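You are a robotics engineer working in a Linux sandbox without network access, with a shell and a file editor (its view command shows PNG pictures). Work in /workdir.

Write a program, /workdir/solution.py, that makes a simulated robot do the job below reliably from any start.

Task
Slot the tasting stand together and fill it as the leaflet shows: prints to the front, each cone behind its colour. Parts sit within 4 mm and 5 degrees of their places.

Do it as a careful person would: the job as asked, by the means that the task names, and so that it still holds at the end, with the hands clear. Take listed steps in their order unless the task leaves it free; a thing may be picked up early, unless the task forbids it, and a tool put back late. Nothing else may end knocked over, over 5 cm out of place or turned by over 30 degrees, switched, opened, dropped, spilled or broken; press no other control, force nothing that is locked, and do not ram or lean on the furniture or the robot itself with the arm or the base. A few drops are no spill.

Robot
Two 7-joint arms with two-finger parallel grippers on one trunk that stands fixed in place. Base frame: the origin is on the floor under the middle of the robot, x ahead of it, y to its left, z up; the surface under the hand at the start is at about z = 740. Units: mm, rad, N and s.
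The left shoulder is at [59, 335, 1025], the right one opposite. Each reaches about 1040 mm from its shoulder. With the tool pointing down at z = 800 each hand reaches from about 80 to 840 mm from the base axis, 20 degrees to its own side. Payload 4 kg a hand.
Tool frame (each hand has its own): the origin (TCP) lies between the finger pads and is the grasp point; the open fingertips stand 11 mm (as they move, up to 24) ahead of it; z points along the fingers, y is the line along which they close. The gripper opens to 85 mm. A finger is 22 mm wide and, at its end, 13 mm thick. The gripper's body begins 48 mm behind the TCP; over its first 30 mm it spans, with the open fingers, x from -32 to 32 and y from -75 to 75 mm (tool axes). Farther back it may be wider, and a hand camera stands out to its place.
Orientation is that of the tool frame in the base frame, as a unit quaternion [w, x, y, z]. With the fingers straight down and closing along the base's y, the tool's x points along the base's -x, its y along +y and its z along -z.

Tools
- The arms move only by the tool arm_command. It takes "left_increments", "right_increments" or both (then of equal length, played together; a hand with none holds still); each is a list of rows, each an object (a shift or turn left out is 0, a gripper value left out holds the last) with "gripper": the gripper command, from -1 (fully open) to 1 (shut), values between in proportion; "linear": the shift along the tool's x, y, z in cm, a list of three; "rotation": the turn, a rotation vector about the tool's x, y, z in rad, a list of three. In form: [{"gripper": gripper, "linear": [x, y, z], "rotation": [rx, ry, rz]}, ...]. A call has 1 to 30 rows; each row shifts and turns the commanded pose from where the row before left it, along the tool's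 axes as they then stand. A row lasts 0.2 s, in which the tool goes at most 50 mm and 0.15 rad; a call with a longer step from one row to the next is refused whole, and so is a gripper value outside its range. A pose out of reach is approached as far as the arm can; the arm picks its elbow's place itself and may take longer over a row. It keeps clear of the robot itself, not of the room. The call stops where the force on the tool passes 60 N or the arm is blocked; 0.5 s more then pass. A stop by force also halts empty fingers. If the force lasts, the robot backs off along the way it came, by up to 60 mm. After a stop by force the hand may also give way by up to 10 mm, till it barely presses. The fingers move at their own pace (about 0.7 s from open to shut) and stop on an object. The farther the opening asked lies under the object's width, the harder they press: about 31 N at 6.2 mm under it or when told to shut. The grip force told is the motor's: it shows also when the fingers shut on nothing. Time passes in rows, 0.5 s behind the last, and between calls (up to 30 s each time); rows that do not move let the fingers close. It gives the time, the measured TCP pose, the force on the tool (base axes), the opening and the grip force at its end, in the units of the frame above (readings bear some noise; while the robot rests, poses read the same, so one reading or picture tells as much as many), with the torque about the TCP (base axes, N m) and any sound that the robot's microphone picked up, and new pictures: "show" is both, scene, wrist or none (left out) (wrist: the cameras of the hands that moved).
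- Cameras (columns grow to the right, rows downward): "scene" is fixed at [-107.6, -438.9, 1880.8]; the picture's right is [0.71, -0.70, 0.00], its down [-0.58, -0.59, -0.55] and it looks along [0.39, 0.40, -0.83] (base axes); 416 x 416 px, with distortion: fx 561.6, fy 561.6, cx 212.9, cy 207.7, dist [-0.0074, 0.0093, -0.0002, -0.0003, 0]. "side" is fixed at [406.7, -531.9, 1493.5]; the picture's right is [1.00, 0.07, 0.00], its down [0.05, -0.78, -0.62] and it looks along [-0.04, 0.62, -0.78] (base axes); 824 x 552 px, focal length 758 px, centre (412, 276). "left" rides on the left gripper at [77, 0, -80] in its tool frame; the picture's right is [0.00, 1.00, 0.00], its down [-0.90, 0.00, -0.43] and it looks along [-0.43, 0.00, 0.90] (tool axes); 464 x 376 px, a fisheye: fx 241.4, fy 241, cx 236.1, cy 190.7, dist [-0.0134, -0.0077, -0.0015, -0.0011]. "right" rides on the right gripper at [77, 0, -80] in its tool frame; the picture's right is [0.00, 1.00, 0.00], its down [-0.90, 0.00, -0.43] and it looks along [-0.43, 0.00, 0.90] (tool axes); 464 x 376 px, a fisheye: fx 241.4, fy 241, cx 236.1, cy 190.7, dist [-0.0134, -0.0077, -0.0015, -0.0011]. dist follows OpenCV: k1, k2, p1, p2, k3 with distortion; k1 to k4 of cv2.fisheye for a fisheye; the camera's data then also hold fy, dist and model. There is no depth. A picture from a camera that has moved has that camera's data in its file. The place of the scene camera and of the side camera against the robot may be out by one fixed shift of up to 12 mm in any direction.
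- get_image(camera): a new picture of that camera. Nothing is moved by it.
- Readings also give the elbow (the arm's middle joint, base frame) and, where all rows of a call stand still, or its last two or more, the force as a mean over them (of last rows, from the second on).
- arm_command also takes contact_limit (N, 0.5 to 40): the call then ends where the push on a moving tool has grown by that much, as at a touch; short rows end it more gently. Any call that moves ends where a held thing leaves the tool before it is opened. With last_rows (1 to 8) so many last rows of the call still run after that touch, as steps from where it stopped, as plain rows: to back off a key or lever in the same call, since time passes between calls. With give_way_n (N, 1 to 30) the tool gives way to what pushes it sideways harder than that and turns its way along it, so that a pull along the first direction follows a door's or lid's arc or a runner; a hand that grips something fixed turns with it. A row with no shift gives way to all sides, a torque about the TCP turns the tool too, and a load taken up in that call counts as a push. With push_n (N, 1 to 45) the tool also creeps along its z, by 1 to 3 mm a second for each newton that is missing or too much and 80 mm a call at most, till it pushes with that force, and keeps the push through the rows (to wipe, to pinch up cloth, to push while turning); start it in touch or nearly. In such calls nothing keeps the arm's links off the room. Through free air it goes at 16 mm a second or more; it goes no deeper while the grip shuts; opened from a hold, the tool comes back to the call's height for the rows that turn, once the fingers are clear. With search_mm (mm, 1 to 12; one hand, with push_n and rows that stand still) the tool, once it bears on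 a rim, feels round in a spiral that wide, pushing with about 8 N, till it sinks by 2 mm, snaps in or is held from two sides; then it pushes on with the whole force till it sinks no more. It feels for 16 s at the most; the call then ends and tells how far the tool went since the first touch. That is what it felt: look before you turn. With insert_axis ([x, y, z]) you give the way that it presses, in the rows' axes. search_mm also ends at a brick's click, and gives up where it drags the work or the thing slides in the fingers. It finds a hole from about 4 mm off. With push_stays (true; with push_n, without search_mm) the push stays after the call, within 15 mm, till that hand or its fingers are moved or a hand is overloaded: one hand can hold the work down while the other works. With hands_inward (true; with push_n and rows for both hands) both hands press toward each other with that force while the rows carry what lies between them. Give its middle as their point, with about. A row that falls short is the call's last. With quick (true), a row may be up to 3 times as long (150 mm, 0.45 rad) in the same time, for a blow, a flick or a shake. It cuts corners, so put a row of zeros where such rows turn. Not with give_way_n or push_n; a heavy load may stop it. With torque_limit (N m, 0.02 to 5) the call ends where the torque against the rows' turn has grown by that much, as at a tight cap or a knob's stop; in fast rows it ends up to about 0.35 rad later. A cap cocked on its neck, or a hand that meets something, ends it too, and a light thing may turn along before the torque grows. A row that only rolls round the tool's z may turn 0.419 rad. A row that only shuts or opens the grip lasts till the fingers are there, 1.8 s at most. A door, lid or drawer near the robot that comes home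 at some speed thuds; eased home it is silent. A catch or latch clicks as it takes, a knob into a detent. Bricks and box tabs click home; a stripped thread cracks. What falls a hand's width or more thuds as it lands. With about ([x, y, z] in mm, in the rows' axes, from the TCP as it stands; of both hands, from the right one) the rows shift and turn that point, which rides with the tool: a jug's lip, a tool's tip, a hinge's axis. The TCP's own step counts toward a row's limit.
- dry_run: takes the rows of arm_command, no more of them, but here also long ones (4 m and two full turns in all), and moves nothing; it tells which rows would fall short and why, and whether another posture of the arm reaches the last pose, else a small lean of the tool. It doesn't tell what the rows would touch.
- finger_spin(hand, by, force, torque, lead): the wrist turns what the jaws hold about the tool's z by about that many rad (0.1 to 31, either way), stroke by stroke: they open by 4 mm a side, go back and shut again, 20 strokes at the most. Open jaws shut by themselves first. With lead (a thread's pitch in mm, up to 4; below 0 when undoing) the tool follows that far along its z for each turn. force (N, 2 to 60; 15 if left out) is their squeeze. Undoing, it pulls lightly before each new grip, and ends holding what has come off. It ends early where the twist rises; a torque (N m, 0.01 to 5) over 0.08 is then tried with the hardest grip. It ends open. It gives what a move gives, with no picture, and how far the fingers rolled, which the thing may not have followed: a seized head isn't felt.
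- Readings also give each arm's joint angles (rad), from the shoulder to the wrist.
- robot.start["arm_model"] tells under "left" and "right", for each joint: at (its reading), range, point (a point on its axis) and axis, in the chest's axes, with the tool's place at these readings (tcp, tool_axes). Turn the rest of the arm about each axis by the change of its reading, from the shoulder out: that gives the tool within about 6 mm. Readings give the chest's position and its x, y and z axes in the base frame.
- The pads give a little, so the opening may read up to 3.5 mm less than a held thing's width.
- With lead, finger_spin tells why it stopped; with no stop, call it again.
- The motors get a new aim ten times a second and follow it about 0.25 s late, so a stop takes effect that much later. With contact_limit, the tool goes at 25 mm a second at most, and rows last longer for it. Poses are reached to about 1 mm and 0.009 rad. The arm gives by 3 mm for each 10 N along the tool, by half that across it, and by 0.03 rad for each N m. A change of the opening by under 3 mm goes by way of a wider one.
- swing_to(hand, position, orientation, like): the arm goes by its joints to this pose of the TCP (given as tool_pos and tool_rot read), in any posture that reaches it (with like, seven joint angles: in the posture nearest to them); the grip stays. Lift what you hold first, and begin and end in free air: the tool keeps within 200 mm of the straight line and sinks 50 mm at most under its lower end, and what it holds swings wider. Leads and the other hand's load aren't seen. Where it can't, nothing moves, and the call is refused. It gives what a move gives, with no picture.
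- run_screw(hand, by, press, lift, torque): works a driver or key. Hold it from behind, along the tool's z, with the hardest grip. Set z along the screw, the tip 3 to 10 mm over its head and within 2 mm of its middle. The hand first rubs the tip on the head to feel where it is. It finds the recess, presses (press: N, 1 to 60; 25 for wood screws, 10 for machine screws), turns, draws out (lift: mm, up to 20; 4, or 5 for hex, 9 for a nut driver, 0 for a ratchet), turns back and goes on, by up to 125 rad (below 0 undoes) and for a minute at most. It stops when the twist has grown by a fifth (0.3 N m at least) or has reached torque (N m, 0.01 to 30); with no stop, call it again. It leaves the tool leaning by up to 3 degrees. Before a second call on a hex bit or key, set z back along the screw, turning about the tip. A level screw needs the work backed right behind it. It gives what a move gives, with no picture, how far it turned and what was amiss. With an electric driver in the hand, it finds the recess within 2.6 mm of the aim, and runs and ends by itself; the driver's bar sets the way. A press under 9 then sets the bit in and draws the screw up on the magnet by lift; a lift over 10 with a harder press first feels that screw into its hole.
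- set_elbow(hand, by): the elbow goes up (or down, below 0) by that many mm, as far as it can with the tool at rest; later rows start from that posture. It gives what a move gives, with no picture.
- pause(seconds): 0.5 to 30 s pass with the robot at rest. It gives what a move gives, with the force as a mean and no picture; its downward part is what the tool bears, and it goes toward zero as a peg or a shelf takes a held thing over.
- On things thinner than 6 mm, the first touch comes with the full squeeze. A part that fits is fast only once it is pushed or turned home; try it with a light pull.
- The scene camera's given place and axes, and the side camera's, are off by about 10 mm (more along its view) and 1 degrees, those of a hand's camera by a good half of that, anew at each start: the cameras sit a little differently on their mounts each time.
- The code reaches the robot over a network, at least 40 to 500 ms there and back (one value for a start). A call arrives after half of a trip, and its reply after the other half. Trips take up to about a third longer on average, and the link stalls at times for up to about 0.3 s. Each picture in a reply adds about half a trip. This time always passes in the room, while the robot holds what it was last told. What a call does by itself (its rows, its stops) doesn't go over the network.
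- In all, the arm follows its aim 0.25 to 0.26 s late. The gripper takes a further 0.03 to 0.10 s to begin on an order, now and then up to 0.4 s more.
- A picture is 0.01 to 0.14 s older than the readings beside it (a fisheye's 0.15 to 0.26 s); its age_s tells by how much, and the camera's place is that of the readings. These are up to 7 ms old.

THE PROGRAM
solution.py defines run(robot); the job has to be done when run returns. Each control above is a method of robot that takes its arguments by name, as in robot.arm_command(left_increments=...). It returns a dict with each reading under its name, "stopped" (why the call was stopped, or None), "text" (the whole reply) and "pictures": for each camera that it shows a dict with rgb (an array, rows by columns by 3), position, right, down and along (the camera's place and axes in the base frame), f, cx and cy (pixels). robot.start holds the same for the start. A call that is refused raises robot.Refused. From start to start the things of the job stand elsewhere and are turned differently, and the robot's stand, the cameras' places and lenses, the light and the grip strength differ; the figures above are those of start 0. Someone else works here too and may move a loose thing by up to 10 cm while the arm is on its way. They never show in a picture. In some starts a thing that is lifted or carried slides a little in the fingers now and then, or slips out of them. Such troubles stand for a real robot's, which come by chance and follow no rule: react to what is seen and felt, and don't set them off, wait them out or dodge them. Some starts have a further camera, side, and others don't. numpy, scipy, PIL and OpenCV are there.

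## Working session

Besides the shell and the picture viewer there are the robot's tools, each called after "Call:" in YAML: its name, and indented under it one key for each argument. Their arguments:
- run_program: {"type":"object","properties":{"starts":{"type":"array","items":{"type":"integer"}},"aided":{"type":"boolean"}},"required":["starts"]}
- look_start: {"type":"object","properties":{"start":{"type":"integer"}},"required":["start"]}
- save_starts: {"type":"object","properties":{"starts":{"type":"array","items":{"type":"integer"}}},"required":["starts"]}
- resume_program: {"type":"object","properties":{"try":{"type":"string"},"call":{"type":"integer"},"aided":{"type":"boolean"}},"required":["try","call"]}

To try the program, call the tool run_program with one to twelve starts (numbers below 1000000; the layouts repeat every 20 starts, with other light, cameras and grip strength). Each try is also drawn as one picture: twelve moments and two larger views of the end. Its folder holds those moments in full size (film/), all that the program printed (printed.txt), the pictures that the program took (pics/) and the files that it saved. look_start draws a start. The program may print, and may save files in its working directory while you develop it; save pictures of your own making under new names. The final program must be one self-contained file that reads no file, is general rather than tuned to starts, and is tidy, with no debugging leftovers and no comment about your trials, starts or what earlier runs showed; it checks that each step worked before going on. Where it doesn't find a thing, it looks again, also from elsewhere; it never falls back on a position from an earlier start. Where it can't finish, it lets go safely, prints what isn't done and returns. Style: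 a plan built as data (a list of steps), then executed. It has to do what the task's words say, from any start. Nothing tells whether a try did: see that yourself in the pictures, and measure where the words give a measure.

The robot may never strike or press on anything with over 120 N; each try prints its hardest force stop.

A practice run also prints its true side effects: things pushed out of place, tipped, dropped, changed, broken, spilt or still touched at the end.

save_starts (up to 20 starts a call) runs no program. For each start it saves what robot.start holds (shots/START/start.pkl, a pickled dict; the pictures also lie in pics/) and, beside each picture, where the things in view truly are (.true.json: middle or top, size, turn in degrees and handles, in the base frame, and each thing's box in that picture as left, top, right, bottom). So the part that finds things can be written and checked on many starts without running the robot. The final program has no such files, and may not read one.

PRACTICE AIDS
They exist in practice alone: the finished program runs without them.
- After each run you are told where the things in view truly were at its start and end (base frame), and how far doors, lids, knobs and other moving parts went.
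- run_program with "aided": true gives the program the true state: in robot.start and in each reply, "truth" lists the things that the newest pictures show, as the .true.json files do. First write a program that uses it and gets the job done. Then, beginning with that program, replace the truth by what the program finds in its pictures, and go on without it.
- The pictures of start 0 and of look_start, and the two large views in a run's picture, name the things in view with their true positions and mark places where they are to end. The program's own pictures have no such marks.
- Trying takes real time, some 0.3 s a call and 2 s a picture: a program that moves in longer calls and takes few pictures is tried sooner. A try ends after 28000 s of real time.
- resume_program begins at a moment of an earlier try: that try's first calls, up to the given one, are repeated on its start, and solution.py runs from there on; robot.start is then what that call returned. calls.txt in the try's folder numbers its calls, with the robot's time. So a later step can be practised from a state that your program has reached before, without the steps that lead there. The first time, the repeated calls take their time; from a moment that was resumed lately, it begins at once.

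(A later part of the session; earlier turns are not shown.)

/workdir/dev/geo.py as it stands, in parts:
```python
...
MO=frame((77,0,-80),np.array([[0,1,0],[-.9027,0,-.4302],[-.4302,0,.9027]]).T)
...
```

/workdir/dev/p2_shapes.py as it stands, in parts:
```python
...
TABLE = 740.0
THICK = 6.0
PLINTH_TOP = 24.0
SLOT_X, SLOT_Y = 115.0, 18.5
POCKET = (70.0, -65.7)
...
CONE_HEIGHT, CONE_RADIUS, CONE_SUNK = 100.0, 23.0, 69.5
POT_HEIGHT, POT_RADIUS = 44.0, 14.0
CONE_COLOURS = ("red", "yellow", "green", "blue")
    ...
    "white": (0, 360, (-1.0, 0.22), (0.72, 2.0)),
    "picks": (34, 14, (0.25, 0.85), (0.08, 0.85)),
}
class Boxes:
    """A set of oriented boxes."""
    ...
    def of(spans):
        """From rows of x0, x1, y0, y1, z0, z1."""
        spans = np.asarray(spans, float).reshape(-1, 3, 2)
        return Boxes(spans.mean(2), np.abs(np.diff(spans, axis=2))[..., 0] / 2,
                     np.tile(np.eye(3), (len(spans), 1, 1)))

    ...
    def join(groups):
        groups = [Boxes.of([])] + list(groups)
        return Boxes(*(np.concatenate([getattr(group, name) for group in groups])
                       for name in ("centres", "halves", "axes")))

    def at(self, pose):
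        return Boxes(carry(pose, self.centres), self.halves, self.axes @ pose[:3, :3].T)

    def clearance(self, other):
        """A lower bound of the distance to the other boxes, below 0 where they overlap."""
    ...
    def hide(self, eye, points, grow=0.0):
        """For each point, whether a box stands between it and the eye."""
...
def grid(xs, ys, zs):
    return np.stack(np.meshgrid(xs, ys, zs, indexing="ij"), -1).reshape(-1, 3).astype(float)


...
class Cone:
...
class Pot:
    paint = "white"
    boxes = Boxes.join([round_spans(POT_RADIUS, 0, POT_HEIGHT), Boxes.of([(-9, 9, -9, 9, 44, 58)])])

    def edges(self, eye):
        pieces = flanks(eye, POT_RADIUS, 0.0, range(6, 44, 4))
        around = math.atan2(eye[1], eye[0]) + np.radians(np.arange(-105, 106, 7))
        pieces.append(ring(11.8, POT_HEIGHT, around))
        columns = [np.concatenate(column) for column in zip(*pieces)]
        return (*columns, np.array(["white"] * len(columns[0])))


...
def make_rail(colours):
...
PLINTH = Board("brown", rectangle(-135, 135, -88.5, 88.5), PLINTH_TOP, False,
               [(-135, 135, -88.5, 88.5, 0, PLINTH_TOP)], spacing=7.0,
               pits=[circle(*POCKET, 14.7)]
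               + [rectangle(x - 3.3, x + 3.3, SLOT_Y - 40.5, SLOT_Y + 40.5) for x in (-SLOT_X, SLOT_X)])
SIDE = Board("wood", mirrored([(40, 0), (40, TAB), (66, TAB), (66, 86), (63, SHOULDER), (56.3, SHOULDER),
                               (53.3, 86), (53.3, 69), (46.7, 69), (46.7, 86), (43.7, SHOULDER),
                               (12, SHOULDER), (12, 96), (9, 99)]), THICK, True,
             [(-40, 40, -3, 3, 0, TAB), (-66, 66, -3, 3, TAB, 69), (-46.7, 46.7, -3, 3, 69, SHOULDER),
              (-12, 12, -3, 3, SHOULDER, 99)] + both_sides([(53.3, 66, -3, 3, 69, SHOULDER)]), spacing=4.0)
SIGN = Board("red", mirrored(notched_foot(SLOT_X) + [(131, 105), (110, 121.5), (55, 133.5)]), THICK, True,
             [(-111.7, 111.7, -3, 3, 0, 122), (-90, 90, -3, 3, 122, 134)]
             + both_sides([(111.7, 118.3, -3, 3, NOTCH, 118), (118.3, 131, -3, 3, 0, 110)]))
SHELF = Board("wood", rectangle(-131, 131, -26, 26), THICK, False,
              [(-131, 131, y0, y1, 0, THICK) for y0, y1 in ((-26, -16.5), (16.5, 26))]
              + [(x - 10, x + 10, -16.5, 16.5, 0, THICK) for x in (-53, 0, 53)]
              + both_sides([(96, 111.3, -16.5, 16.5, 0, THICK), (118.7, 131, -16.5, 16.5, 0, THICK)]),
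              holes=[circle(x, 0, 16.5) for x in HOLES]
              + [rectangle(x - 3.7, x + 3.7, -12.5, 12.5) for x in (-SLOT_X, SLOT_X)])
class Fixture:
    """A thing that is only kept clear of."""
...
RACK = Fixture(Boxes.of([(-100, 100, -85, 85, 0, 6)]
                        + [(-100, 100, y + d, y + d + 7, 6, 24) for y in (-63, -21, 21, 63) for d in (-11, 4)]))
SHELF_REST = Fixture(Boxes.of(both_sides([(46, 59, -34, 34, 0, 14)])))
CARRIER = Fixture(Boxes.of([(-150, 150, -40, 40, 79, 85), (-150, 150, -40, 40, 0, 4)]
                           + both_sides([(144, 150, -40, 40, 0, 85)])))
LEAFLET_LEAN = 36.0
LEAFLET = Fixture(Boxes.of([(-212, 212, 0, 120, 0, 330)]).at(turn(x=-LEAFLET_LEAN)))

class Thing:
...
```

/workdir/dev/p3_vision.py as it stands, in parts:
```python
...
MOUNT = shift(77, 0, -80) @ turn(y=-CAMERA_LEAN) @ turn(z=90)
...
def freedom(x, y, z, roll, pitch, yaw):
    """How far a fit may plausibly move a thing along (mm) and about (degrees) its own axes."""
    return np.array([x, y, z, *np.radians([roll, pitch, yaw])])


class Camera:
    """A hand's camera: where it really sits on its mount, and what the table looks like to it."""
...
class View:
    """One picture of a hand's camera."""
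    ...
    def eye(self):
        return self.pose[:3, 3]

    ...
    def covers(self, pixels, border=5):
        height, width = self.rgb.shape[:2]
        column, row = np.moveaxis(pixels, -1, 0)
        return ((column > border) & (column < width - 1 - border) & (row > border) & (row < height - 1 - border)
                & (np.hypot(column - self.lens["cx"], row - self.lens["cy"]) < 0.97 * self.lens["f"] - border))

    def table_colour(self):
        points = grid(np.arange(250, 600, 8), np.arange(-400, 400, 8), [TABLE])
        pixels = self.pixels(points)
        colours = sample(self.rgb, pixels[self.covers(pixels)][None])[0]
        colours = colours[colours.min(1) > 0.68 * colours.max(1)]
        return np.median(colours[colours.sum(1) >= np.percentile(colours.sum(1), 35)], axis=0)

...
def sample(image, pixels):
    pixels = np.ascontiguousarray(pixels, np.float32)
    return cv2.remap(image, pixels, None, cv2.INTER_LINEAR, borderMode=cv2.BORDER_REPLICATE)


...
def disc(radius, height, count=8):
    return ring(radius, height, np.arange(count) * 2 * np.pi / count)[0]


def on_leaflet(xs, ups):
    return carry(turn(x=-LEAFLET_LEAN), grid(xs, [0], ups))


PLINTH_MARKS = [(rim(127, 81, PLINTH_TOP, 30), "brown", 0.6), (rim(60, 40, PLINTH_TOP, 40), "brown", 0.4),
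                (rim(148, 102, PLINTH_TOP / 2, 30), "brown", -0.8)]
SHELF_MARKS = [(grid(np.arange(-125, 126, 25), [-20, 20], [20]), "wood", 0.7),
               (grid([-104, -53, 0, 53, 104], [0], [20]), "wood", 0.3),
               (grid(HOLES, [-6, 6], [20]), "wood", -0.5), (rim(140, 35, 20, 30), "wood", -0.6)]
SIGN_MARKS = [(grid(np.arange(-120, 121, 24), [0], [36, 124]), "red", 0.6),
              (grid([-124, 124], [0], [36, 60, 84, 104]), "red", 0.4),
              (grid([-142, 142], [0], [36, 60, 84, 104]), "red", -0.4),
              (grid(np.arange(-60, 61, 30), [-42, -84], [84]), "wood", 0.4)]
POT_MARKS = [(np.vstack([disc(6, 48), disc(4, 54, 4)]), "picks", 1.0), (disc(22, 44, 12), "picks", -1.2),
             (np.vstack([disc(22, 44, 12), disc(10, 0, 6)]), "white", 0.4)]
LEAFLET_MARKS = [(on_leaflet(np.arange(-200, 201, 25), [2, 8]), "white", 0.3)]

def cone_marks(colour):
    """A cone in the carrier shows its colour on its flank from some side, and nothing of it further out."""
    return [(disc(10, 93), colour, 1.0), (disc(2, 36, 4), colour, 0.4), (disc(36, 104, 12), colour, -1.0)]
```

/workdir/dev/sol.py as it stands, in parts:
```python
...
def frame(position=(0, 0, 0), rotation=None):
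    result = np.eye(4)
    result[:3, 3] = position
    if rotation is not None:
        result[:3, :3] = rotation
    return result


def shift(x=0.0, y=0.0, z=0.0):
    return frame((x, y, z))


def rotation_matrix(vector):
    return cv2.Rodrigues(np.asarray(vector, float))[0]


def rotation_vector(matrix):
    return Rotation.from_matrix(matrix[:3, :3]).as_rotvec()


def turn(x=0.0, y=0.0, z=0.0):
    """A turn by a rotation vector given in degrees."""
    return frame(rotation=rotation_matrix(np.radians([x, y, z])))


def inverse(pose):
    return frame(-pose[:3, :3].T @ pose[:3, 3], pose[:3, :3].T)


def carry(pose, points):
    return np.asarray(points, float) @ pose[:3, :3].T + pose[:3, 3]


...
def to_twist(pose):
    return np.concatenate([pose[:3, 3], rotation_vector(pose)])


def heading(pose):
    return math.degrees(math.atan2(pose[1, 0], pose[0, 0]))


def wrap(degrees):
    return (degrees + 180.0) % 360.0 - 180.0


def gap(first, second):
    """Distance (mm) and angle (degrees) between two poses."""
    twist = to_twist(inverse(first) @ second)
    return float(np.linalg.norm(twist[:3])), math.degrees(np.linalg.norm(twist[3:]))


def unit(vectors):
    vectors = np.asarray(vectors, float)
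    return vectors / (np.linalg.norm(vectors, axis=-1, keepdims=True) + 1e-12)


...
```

View /workdir/v.png

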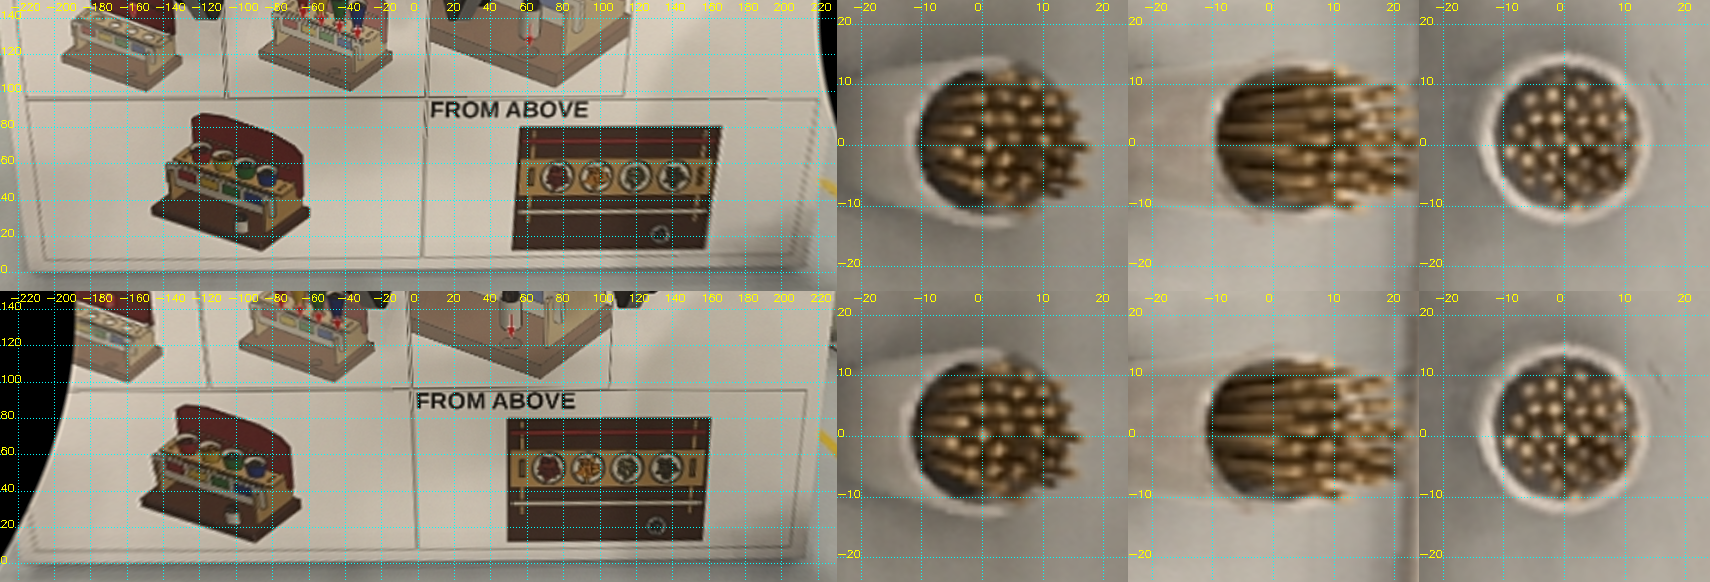

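```bash
cd /workdir/dev; python3 - <<'E'
import re
s=open('p2_shapes.py').read()
s=s.replace("POT_HEIGHT, POT_RADIUS = 44.0, 14.0","POT_HEIGHT, POT_RADIUS = 46.0, 14.0").replace("(-9, 9, -9, 9, 44, 58)","(-9, 9, -9, 9, POT_HEIGHT, 58)")
s=s.replace('''    "picks":''','''    "ink": (0, 360, (-1.0, 2.0), (-1.0, 0.55)),
    "picks":''')
s=s.replace("LEAFLET = Fixture(Boxes.of([(-212, 212, 0, 120, 0, 330)])","LEAFLET = Fixture(Boxes.of([(-215, 215, -12, 120, 0, 330)])")
open('p2_shapes.py','w').write(s)
s=open('p3_vision.py').read()
s=s.replace('''LEAFLET_MARKS = [(on_leaflet(np.arange(-200, 201, 25), [2, 8]), "white", 0.3)]''','''LEAFLET_MARKS = [(np.vstack([on_leaflet(np.linspace(60, 152, 6), [18, 74]), on_leaflet([-125, -105, -80], [35]),
                             on_leaflet([-115, -95, -75], [68])]), "ink", 1.0),
                 (np.vstack([on_leaflet([-170, -45, -15, 15, 42, 172], [18, 35, 68]),
                             on_leaflet([70, 100, 130], [2])]), "ink", -1.2)]''')
open('p3_vision.py','w').write(s)
E
cat > p4_arm.py <<'E'
# ---------------------------------------------------------------- the arms

FULL_OPENING = 85.0
LONGEST_REACH = 722.0
ROW_TURN = 0.14


class Trouble(Exception):
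    """A step didn't work out."""


class Lost(Trouble):
    """The held part has left the hand."""


def pointing(position, yaw, lean=0.0):
    """A tool pose with the fingers down, leaning by lean towards the heading yaw."""
    return shift(*position) @ turn(z=yaw) @ turn(y=180 - lean)


def finger_reach(opening):
    """How far the fingertips stand ahead of the TCP."""
    return math.sqrt(57.1 ** 2 - (opening / 2 - 4.9) ** 2) - 32.8


def gripper_value(opening):
    return float(np.clip(1 - 2 * opening / FULL_OPENING, -1, 1))


def gripper_boxes(opening):
    half, tip = opening / 2, finger_reach(opening)
    spans = [(-32, 32, -60, 60, -78, -48), (-40, 40, -46, 46, -170, -78), (-58, -28, -22, 22, -127, -82),
             (38, 88, -48, 48, -185, -128), (84, 100, -22, 22, -125, -86)]
    for side in (-1, 1):
        spans += [(-11, 11, side * half, side * (half + 13), tip - 28, tip),
                  (-14, 14, side * half, side * (half + 32), tip - 58, tip - 28),
                  (-19, 19, side * 8, side * (half + 14), -48, tip - 50),
                  (-18, 18, side * 56, side * 78, -97, -35)]
    return Boxes.join([Boxes.of(spans), Boxes.of([(-17, 17, -17, 17, -36, -2)]).at(MOUNT)])


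def between(start, end, yaw=None, step=30.0):
    """Poses along a straight line, turning by yaw about the vertical and by the rest as the tool leans."""
    if yaw is None:
        yaw = swing_angle(start, end)
    rest = rotation_vector(inverse(start) @ turn(z=-yaw) @ end)
    line = end[:3, 3] - start[:3, 3]
    count = max(1, math.ceil(np.linalg.norm(line) / step),
                math.ceil((abs(math.radians(yaw)) + np.linalg.norm(rest)) / ROW_TURN))
    return [frame(start[:3, 3] + share * line, (turn(z=share * yaw) @ start)[:3, :3] @ rotation_matrix(share * rest))
            for share in np.arange(1, count + 1) / count]


def swing_angle(start, end):
    return wrap(math.degrees(math.atan2(end[1, 1], end[0, 1]) - math.atan2(start[1, 1], start[0, 1])))


def rows_through(start, poses):
    rows = []
    for pose in poses:
        twist = to_twist(inverse(start) @ pose)
        rows.append({"linear": (twist[:3] / 10).tolist(), "rotation": twist[3:].tolist()})
        start = pose
    return rows


class Arm:
    """One arm: its kinematics, its latest readings and what it holds."""

    def __init__(self, name, start):
        model = start["arm_model"][name]
        chest = frame(start["chest position"], np.array(start["chest axes"]).T)
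        self.name, self.side = name, 1 if name == "left" else -1
        self.axes = unit(model["axis"]) @ chest[:3, :3].T
        self.points = carry(chest, model["point"])
        self.rest, self.limits = np.array(model["at"]), np.array(model["range"])
        self.rest_tool = chest @ frame(model["tcp"], np.array(model["tool_axes"]).T)
        self.wrist = carry(inverse(self.rest_tool), self.points[5])
        self.camera = Camera()
        self.bias = np.zeros(3)
        self.load = self.grip = None
        self.read(start)

    def read(self, reply):
        w, x, y, z = reply[self.name + "_tool_rot"]
        self.reading = np.array(reply[self.name + "_tool_pos"], float)
        self.tool = frame(self.reading + self.bias, Rotation.from_quat([x, y, z, w]).as_matrix())
        self.joints = np.array(reply[self.name + "_joint angles"], float)
        self.opening = float(reply[self.name + "_grip_width"])
        self.force = np.array(reply[self.name + "_force"], float)
        if self.load:
            self.load.pose = self.tool @ inverse(self.grip)

    def chain(self, joints):
        """The tool's pose, and a point and the axis of each joint."""
        rotation, origin = np.eye(3), np.zeros(3)
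        points, axes = np.empty((7, 3)), np.empty((7, 3))
        for index, (point, axis, angle) in enumerate(zip(self.points, self.axes, joints - self.rest)):
            points[index], axes[index] = rotation @ point + origin, rotation @ axis
            rotation = rotation @ rotation_matrix(axis * angle)
            origin = points[index] - rotation @ point
        return frame(origin, rotation) @ self.rest_tool, points, axes

    def follow(self, joints, goal, rounds=3, fixed=None):
        """The joints after the least motion that brings the tool to the goal, or None."""
        for _ in range(rounds + 1):
            tool, points, axes = self.chain(joints)
            error = np.concatenate([(goal[:3, 3] - tool[:3, 3]) / 300,
                                    cv2.Rodrigues(goal[:3, :3] @ tool[:3, :3].T)[0][:, 0]])
            if np.linalg.norm(error) < 0.004:
                return joints
            jacobian = np.vstack([np.cross(axes, tool[:3, 3] - points).T / 300, axes.T])
            if fixed is not None:
                jacobian[:, fixed] = 0
            step = jacobian.T @ np.linalg.solve(jacobian @ jacobian.T + 1e-4 * np.eye(6), error)
            joints = joints + step / max(1.0, np.abs(step).max() / 0.5)
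        return None

    def stretch(self, tool):
        """The distance from the shoulder to the wrist."""
        return float(np.linalg.norm(carry(tool, self.wrist) - self.points[1]))

    def within_limits(self, joints, margin=0.05):
        return bool(np.all((joints > self.limits[:, 0] + margin) & (joints < self.limits[:, 1] - margin)))

    def posture(self, tool):
        """The joints for a tool pose with the elbow straight up, or None."""
        if not 290 < self.stretch(tool) < LONGEST_REACH:
            return None
        towards = carry(tool, self.wrist) - self.points[1]
        joints = np.array([math.atan2(towards[1], towards[0]) * self.axes[0, 2], 0.6, 0, 1.3, 0, 1.2, 0])
        joints[6] = math.radians(swing_angle(self.chain(joints)[0], tool)) * np.sign(self.chain(joints)[2][6, 2])
        joints = self.follow(joints, tool, 25, fixed=2)
        if joints is None:
            return None
        joints = np.radians(wrap(np.degrees(joints)))
        return joints if self.within_limits(joints, 0.12) else None

    def links(self, joints):
        tool, points, _ = self.chain(joints)
        return Boxes.join([Boxes.around(points[1], points[3], 50), Boxes.around(points[3], points[5], 48),
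                           Boxes.around(points[5], carry(tool, (0, 0, -200)), 44)])

    def boxes(self):
        return Boxes.join([self.links(self.joints), gripper_boxes(self.opening).at(self.tool)])


class Cell:
    """The robot and what it knows of the things around it."""

    def __init__(self, robot):
        self.robot = robot
        self.arms = [Arm(name, robot.start) for name in ("left", "right")]
        self.things = {}
        self.room = Boxes.of([(-200, 1200, -1200, 1200, TABLE - 100, TABLE), (-90, 70, -70, 70, TABLE, 1900)]
                             + [(0, 120, y - 60, y + 60, TABLE, 940) for y in (-330, 330)])

    def other(self, arm):
        return self.arms[arm is self.arms[0]]

    def obstacles(self, *ignored):
        return Boxes.join([self.room] + [thing.boxes() for thing in self.things.values() if thing not in ignored])

    def screens(self, *ignored):
        """What may stand in the way of a camera."""
        return Boxes.join(thing.boxes() for thing in self.things.values()
                          if thing not in ignored and thing.name not in ("leaflet", "unseen things"))

    def take(self, reply):
        for arm in self.arms:
            arm.read(reply)
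        return reply

    def look(self, arm):
        view = View(arm.camera, self.robot.get_image(camera=arm.name)["pictures"][arm.name])
        arm.bias = view.tool[:3, 3] - arm.reading
        arm.tool = view.tool
        if arm.load:
            arm.load.pose = arm.tool @ inverse(arm.grip)
        if arm.camera.white is None:
            arm.camera.white = view.table_colour()
        view.robot = Boxes.join([gripper_boxes(arm.opening).at(arm.tool), self.other(arm).boxes()])
        return view

    # ---- moves

    def command(self, arm, rows, **options):
        """Play the rows; returns why they were stopped, or None."""
        for first in range(0, len(rows), 30):
            reply = self.take(self.robot.arm_command(**{arm.name + "_increments": rows[first:first + 30]}, **options))
            if arm.load and arm.opening < self.held_opening - 2.5:
                raise Lost(arm.load.name)
            if reply["stopped"]:
                return reply["stopped"]
        return None

    def straight(self, arm, goal, step=30.0, **options):
        return self.command(arm, rows_through(arm.tool, between(arm.tool, goal, step=step)) + [{}, {}], **options)

    def nudge(self, arm, offset, step=5.0, **options):
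        """Shift the commanded pose by an offset in base axes."""
        count = max(1, math.ceil(np.linalg.norm(offset) / step))
        row = {"linear": (arm.tool[:3, :3].T @ np.asarray(offset, float) / count / 10).tolist()}
        return self.command(arm, [row] * count + [{}, {}], **options)

    def settle(self, arm, goal, tolerance=0.4, tries=4):
        """Go to a pose in free air, again and again until the readings agree with it."""
        for _ in range(tries):
            error = to_twist(inverse(arm.tool) @ goal)
            if np.linalg.norm((goal - arm.tool)[:2, 3]) < tolerance and np.linalg.norm(error[:3]) < 1.5 \
                    and np.linalg.norm(error[3:]) < 0.004:
                return
            if self.straight(arm, goal, 12.0, contact_limit=8):
                raise Trouble("the %s hand met something" % arm.name)

    def set_opening(self, arm, opening):
        self.command(arm, [{"gripper": gripper_value(opening)}, {}])

    # ---- routes

    def trace(self, arm, joints, poses, hand, obstacles, rival, margin):
        """The joints at the end of the poses, or None if a limit or an obstacle is in the way."""
        track = []
        for pose in poses:
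            joints = arm.follow(joints, pose, 5) if arm.stretch(pose) < LONGEST_REACH + 4 else None
            if joints is None or not arm.within_limits(joints, 0.03):
                return None
            track.append(joints)
        for pose, angles in zip(poses, track):
            moved, links = hand.at(pose), arm.links(angles)
            if moved.clearance(obstacles) < margin or Boxes.join([moved, links]).clearance(rival) < 15:
                return None
            lower = Boxes(links.centres[1:], links.halves[1:], links.axes[1:])
            if lower.clearance(obstacles) < 10:
                return None
        return joints

    def route(self, arm, joints, start, goal, hand, obstacles, rival):
        """A way up, across and down to the goal: (poses, the joints at its end), or None."""
        rises = sorted(((up, down) for up in range(0, 241, 40) for down in range(0, 241, 40)), key=sum)
        near = min(8.0, hand.at(start).clearance(obstacles) - 1, hand.at(goal).clearance(obstacles) - 1)
        yaw, heads, blocked = swing_angle(start, goal), {}, set()
        for up, down in rises:
            first, last = shift(z=up) @ start, shift(z=down) @ goal
            if arm.stretch(last) > LONGEST_REACH or down in blocked or last[2, 3] > max(1160, goal[2, 3]):
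                continue
            if up not in heads:
                head = between(start, first) if up else []
                heads[up] = head, self.trace(arm, joints, head, hand, obstacles, rival, near)
            head, raised = heads[up]
            if raised is None:
                continue
            for turning in (yaw, yaw - math.copysign(360, yaw)):
                across = between(first, last, turning)
                if any(hand.at(pose).clearance(obstacles) < 10 for pose in across[::-3]):
                    break
                arrived = self.trace(arm, raised, across, hand, obstacles, rival, 10)
                if arrived is not None:
                    tail = between(last, goal) if down else []
                    ended = self.trace(arm, arrived, tail, hand, obstacles, rival, near)
                    if ended is not None:
                        return head + across + tail, ended
        return None

    def hand_boxes(self, arm):
        hand = gripper_boxes(arm.opening)
        return Boxes.join([hand, arm.load.shape.boxes.at(inverse(arm.grip))]) if arm.load else hand

    def try_travel(self, arm, goal):
        found = self.route(arm, arm.joints, arm.tool, goal, self.hand_boxes(arm), self.obstacles(arm.load),
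                           self.other(arm).boxes())
        if found is None:
            return False
        stopped = self.command(arm, rows_through(arm.tool, found[0]) + [{}, {}])
        if stopped or gap(arm.tool, goal)[0] > 12:
            raise Trouble("the %s arm didn't get through: %s" % (arm.name, stopped))
        return True

    def travel(self, arm, goal):
        """Go to a pose through free air, if need be by way of the arm's resting place."""
        if self.try_travel(arm, goal):
            return
        self.park(self.other(arm))
        if self.try_travel(arm, goal):
            return
        self.park(arm)
        if not self.try_travel(arm, goal):
            raise Trouble("no free way for the %s arm" % arm.name)

    def park(self, arm):
        """Take the arm to its own side, high up, and set its elbow upright."""
        yaw = math.degrees(math.atan2(-arm.tool[0, 1], arm.tool[1, 1]))
        if np.linalg.norm(arm.tool[:3, 3] - parking(arm)) > 20:
            if not any(self.try_travel(arm, pointing(parking(arm), angle)) for angle in (yaw, 180, 90, 270)):
                raise Trouble("no free way back for the %s arm" % arm.name)
        self.raise_elbow(arm)

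    def raise_elbow(self, arm):
        joints = arm.posture(arm.tool)
        if joints is not None and abs(arm.joints[2]) > 0.3 and abs(joints[6] - arm.joints[6]) < 2:
            x, y, z, w = Rotation.from_matrix(arm.tool[:3, :3]).as_quat()
            try:
                self.take(self.robot.swing_to(hand=arm.name, position=arm.reading.tolist(),
                                              orientation=[w, x, y, z], like=joints.tolist()))
            except self.robot.Refused:
                pass

    def aim(self, arm, target, distance, yaw, lean):
        """The tool pose from which the camera looks at the target."""
        tool = pointing((0, 0, 0), yaw, lean)
        tool[:3, 3] = np.asarray(target) - carry(tool @ MOUNT, (0, 0, distance))
        return tool

    def is_free(self, arm, tool, margin=15.0):
        joints = arm.posture(tool)
        if joints is None:
            return False
        hand = self.hand_boxes(arm).at(tool)
        return (hand.clearance(self.obstacles(arm.load)) > margin
                and Boxes.join([hand, arm.links(joints)]).clearance(self.other(arm).boxes()) > 25)

    def look_from(self, arm, poses):
        """A view from the first of the poses that the arm can get to, or None."""
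        failures = 0
        for tool in poses:
            if self.is_free(arm, tool):
                if self.try_travel(arm, tool):
                    return self.look(arm)
                failures += 1
                if failures > 4:
                    break
        return None


def parking(arm):
    return np.array([360.0, arm.side * 400.0, 1090.0])


E
cat > p5_survey.py <<'E'
# ---------------------------------------------------------------- finding the things

WORK_AREA = (180, 760, -520, 520)
RACK_PITCH = 42.0
ON_TABLE = freedom(10, 10, 1, 0.3, 0.3, 5)
IN_RACK = freedom(8, 3, 1, 3, 0.3, 2)
UPRIGHT = freedom(8, 8, 1.5, 1, 1, 0.01)


def around(pose, reach):
    x, y = pose[:2, 3]
    return x - reach, x + reach, y - reach, y + reach


def overview(cell, x=400.0, y=190.0, yaw=0.0):
    """A view of the table from high above with each hand."""
    views = []
    for arm in cell.arms:
        cell.set_opening(arm, FULL_OPENING)
    for arm in sorted(cell.arms, key=lambda arm: -abs(arm.tool[1, 3]) * (abs(arm.tool[1, 3]) > y) + abs(arm.tool[1, 3])):
        view = cell.look_from(arm, [pointing((x, arm.side * (y + out), 1080), yaw + extra, -10)
                                    for out in (0, 60) for extra in (0, 20, -20)])
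        views.append(view or cell.look(arm))
    return views


def find_plinth(cell, views, area=WORK_AREA):
    """The plinth, turned the way that its slots and pocket bear out best."""
    score, pose = search(views, PLINTH_MARKS, area, range(0, 180, 4), cell.screens(cell.things.get("plinth")))
    if score < 0.45:
        return None
    plinth = Thing("plinth", PLINTH, pose)
    fit(plinth, views, cell.screens(cell.things.get("plinth")), ON_TABLE, (10, 6, 4))
    pits = np.vstack([grid([-SLOT_X, SLOT_X], np.arange(30, 56, 6), [PLINTH_TOP]),
                      disc(6, PLINTH_TOP) + (*POCKET, 0)])

    def darkness(candidate):
        """How much darker than their neighbourhood the pits are, with some play for the cameras."""
        total = 0.0
        for view in views:
            pixels = view.pixels(carry(candidate, pits))
            shown = view.covers(pixels) & ~view.robot.hide(view.eye, carry(candidate, pits))
            if shown.any():
                darkest = cv2.erode(view.rgb.sum(2), np.ones((7, 7), np.uint8))
                total -= float(sample(darkest, pixels[shown][None]).mean())
        return total

    plinth.pose = max((plinth.pose, plinth.pose @ turn(z=180)), key=darkness)
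    return plinth


def calibrate(cell, plinth):
    """Look at the plinth from all sides with each hand, and so learn where the cameras really sit."""
    views = []
    middle = carry(plinth.pose, (0, 0, PLINTH_TOP))
    for arm in cell.arms:
        cell.park(cell.other(arm))
        towards = unit((arm.points[1] - middle) * (1, 1, 0))
        for yaw, lean in ((0, 10), (90, -20), (180, 5), (270, -15)):
            view = cell.look_from(arm, [shift(*(closer * towards)) @ cell.aim(arm, middle, distance, yaw + extra, lean)
                                        for closer in (0, 50, 100, 150) for distance in (255, 285)
                                        for extra in (0, -20, 20)])
            views += [view] if view else []
    cameras = [arm.camera for arm in cell.arms]
    support = fit(plinth, views, cell.screens(plinth), freedom(10, 10, 2, 0.1, 0.1, 5),
                  (12, 8, 5, 3, 2, 1.5), cameras)
    good = [view for view, (share, count) in zip(views, support) if share > 0.6 and count > 40]
    return views, all(sum(view.camera is camera for view in good) >= 3 for camera in cameras)


def find_leaflet(views, plinth):
    x, y = plinth.pose[:2, 3]
    score, pose = search(views, LEAFLET_MARKS, (x + 90, x + 330, y - 220, y + 220), range(-98, -81, 4))
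    return Thing("leaflet", LEAFLET, pose) if score > 0.4 else None


def find_rack(cell, views):
    """The rack and the boards in it, from the sign at its back."""
    score, pose = search(views, SIGN_MARKS, WORK_AREA, range(-180, 180, 4))
    if score < 0.6:
        return None
    sign = Thing("sign board", SIGN, pose @ shift(z=THICK))
    fit(sign, views, RACK.boxes.at(pose @ shift(y=-1.5 * RACK_PITCH)), freedom(8, 8, 1, 0.5, 0.3, 4))
    return [sign, Thing("rack", RACK, sign.pose @ shift(0, -1.5 * RACK_PITCH, -THICK)),
            Thing("rear side board", SIDE, sign.pose @ shift(y=-RACK_PITCH)),
            Thing("front side board", SIDE, sign.pose @ shift(y=-2 * RACK_PITCH)),
            Thing("label rail", make_rail(CONE_COLOURS), sign.pose @ shift(y=-3 * RACK_PITCH))]


def find_shelf(cell, views, area=WORK_AREA):
    score, pose = search(views, SHELF_MARKS, area, range(0, 180, 3))
    if score < 0.45:
        return None
    shelf = Thing("cone shelf", SHELF, pose @ shift(z=14))
    fit(shelf, views, cell.screens(cell.things.get("cone shelf"), cell.things.get("shelf rest")), ON_TABLE)
    return [shelf, Thing("shelf rest", SHELF_REST, shelf.pose @ shift(z=-14))]


def find_cones(cell, views):
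    cones = []
    for colour in CONE_COLOURS:
        score, pose = search(views, cone_marks(colour), WORK_AREA, [0])
        cone = Thing(colour + " cone", Cone(colour), pose @ shift(z=85 - CONE_SUNK))
        fit(cone, views, Boxes.of([]), UPRIGHT, (6, 4, 3))
        cones.append(cone)
    places = np.array([cone.pose[:2, 3] for cone in cones])
    middle = places.mean(0)
    along = np.linalg.svd(places - middle)[2][0]
    carrier = shift(*middle, TABLE) @ turn(z=math.degrees(math.atan2(along[1], along[0])))
    return cones + [Thing("carrier", CARRIER, carrier)]


def find_pot(cell, views, area=WORK_AREA):
    others = cell.screens(cell.things.get("toothpick pot"))
    score, pose = search(views, POT_MARKS, area, [0], others, pitch=3.0)
    if score < 0.6:
        return None
    pot = Thing("toothpick pot", Pot(), pose)
    fit(pot, views, others, UPRIGHT, (5, 3, 2))
    return [pot]


E
cat > p6_job.py <<'E'
def survey(cell):
    cell.things["unseen things"] = Thing("unseen things", Fixture(Boxes.of([(150, 900, -700, 700, TABLE, 882)])), np.eye(4))
    views = overview(cell)
    plinth = find_plinth(cell, views)
    cell.things["plinth"] = plinth
    leaflet = find_leaflet(views, plinth)
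    if leaflet:
        cell.things["leaflet"] = leaflet
    more, ok = calibrate(cell, plinth)
    views += more
    print('calibrated', ok)
    for finder in (find_rack, find_shelf, find_cones, find_pot):
        for thing in finder(cell, views) or []:
            cell.things[thing.name] = thing
    del cell.things["unseen things"]
    return views


def run(robot):
    cell = Cell(robot)
    survey(cell)
E
cat > tail_dev.py <<'E'


# ==== development hooks
import pickle as _pk, builtins as _b, traceback as _tb, os as _os
np.set_printoptions(suppress=True, precision=2, linewidth=200)
_LOG = None; _N = [0]; _CELL = [None]; _T0 = [time.time()]
def dbg(*a):
    global _LOG
    if _LOG is None: _LOG = open('log.txt', 'w')
    _b.print(*a, file=_LOG, flush=True)
def print(*a):
    _b.print(*a); dbg('PRINT', *a)
def _ps(p): return '[%.1f %.1f %.1f|%.1f t%.1f]' % (*p[:3, 3], heading(p), math.degrees(math.acos(min(1, abs(p[2, 2])))))
_look = Cell.look
def _look2(self, arm):
    v = _look(self, arm); v.id = _N[0]; _N[0] += 1; _CELL[0] = self
    _os.makedirs('views', exist_ok=True)
    _pk.dump(dict(pic=v.lens, hand=arm.name, robot=(v.robot.centres, v.robot.halves, v.robot.axes), offset=arm.camera.offset, white=arm.camera.white,
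                  things={k: t.pose for k, t in self.things.items()}), open('views/%03d.pkl' % v.id, 'wb'))
    dbg('look', v.id, arm.name, _ps(arm.tool)); return v
Cell.look = _look2
_fit = fit; _F = []
def fit(thing, views, others, play, *a, **k):
    p0 = thing.pose; s = _fit(thing, views, others, play, *a, **k)
    d = to_twist(inverse(p0) @ thing.pose); d[3:] = np.degrees(d[3:])
    dbg('  fit#%d' % len(_F), thing.name, [v.id for v in views], _ps(thing.pose), 'd', d.round(1), ' '.join('%.2f/%d' % x for x in s))
    _F.append((thing.name, [v.id for v in views], p0, thing.pose, (others.centres, others.halves, others.axes), play, [v.camera.offset for v in views]))
    _pk.dump(_F, open('fits.pkl', 'wb')); return s
_search = search
def search(views, marks, *a, **k):
    t = time.process_time(); r = _search(views, marks, *a, **k); dbg('  search', marks[0][1], '%.2f' % r[0], _ps(r[1]), '%.1fs' % (time.process_time() - t)); return r
class _Proxy:
    def __init__(s, r): s._r = r; s.start = r.start; s.Refused = r.Refused; s.n = 0
    def __getattr__(s, name):
        def call(**k):
            s.n += 1
            try: r = getattr(s._r, name)(**k)
            except s.Refused as e: dbg('REFUSED', name, e); raise
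            if name not in ('get_image', 'dry_run'):
                h = k.get('hand') or ('left' if 'left_increments' in k else 'right')
                rows = k.get(h + '_increments', [])
                extra = [l for l in r['text'].split('\n') if not l.startswith(('left_', 'right_', 'time_s', 'chest', 'left joints', 'right joints'))]
                dbg('#%d %.0fs' % (s.n, r['time_s']), name[:5], h[0], len(rows), {a: b for a, b in k.items() if a in ('contact_limit', 'push_n', 'search_mm')} or '', r[h + '_tool_pos'], 'F', r[h + '_force'], 'T', r[h + '_torque'], 'w', r[h + '_grip_width'], r[h + '_grasp_force'],
                    'q', np.round(r[h + '_joint angles'], 1).tolist() if len(rows) > 8 or name != 'arm_command' else '', ' | '.join(extra).replace('the force on the tool changed by as much as was asked; the commanded pose now lies on the row\'s line, as far along as the tool got', 'touch')[:260])
            return r
        return call
_run = run
def run(robot):
    try: _run(_Proxy(robot))
    except Exception: dbg(_tb.format_exc()); raise
    finally:
        c = _CELL[0]
        if c:
            for k, t in c.things.items(): dbg('END', k, _ps(t.pose))
            for a in c.arms: dbg('END mount', a.name, to_twist(a.camera.offset) * [1, 1, 1, 1e3, 1e3, 1e3], a.camera.white)
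        dbg('END real %.0fs cpu %.0fs' % (time.time() - _T0[0], time.process_time()))
E
cat > build.py <<'E'
import glob,sys
src=''.join(open(f).read() for f in sorted(glob.glob('/workdir/dev/p[0-9]_*.py'))).rstrip()+'\n'
open('/workdir/dev/sol.py','w').write(src)
open('/workdir/solution.py','w').write(src+('' if 'final' in sys.argv else open('/workdir/dev/tail_dev.py').read()))
E
python3 build.py; python3 -c "
from geo import *
import sol
print(sol.MOUNT, MO)
print(sol.pointing((0,0,0),30,20)[:3,:3]-__import__('lib').down(30,20))
st=pickle.load(open('/workdir/shots/0/start.pkl','rb'))
for h in('left','right'):
    a=sol.Arm(h,st);t=time.time()
    for yaw in (0,90,180,270): print(a.posture(sol.pointing((450,0,900),yaw,10)))
    print(time.time()-t)
"
```

```text
[[  0.     -0.903  -0.431  77.   ]
 [  1.      0.      0.      0.   ]
 [  0.     -0.431   0.903 -80.   ]
 [  0.      0.      0.      1.   ]] [[  0.     -0.903  -0.43   77.   ]
 [  1.      0.      0.      0.   ]
 [  0.     -0.43    0.903 -80.   ]
 [  0.      0.      0.      1.   ]]
[[ 0. -0.  0.]
 [ 0.  0.  0.]
 [-0.  0.  0.]]
[0.773 0.535 0.    1.653 0.165 0.834 2.265]
[0.775 0.69  0.    1.358 0.133 1.219 0.742]
[ 0.637  0.703  0.     1.333 -0.109  1.248 -0.595]
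[ 0.614  0.549  0.     1.629 -0.187  0.871 -2.07 ]
0.011849403381347656
[0.773 0.535 0.    1.654 0.165 0.834 2.265]
[ 0.613  0.548  0.     1.63  -0.187  0.87  -2.07 ]
[ 0.637  0.703  0.     1.334 -0.109  1.248 -0.595]
[0.775 0.69  0.    1.359 0.133 1.219 0.742]
0.01124429702758789
```

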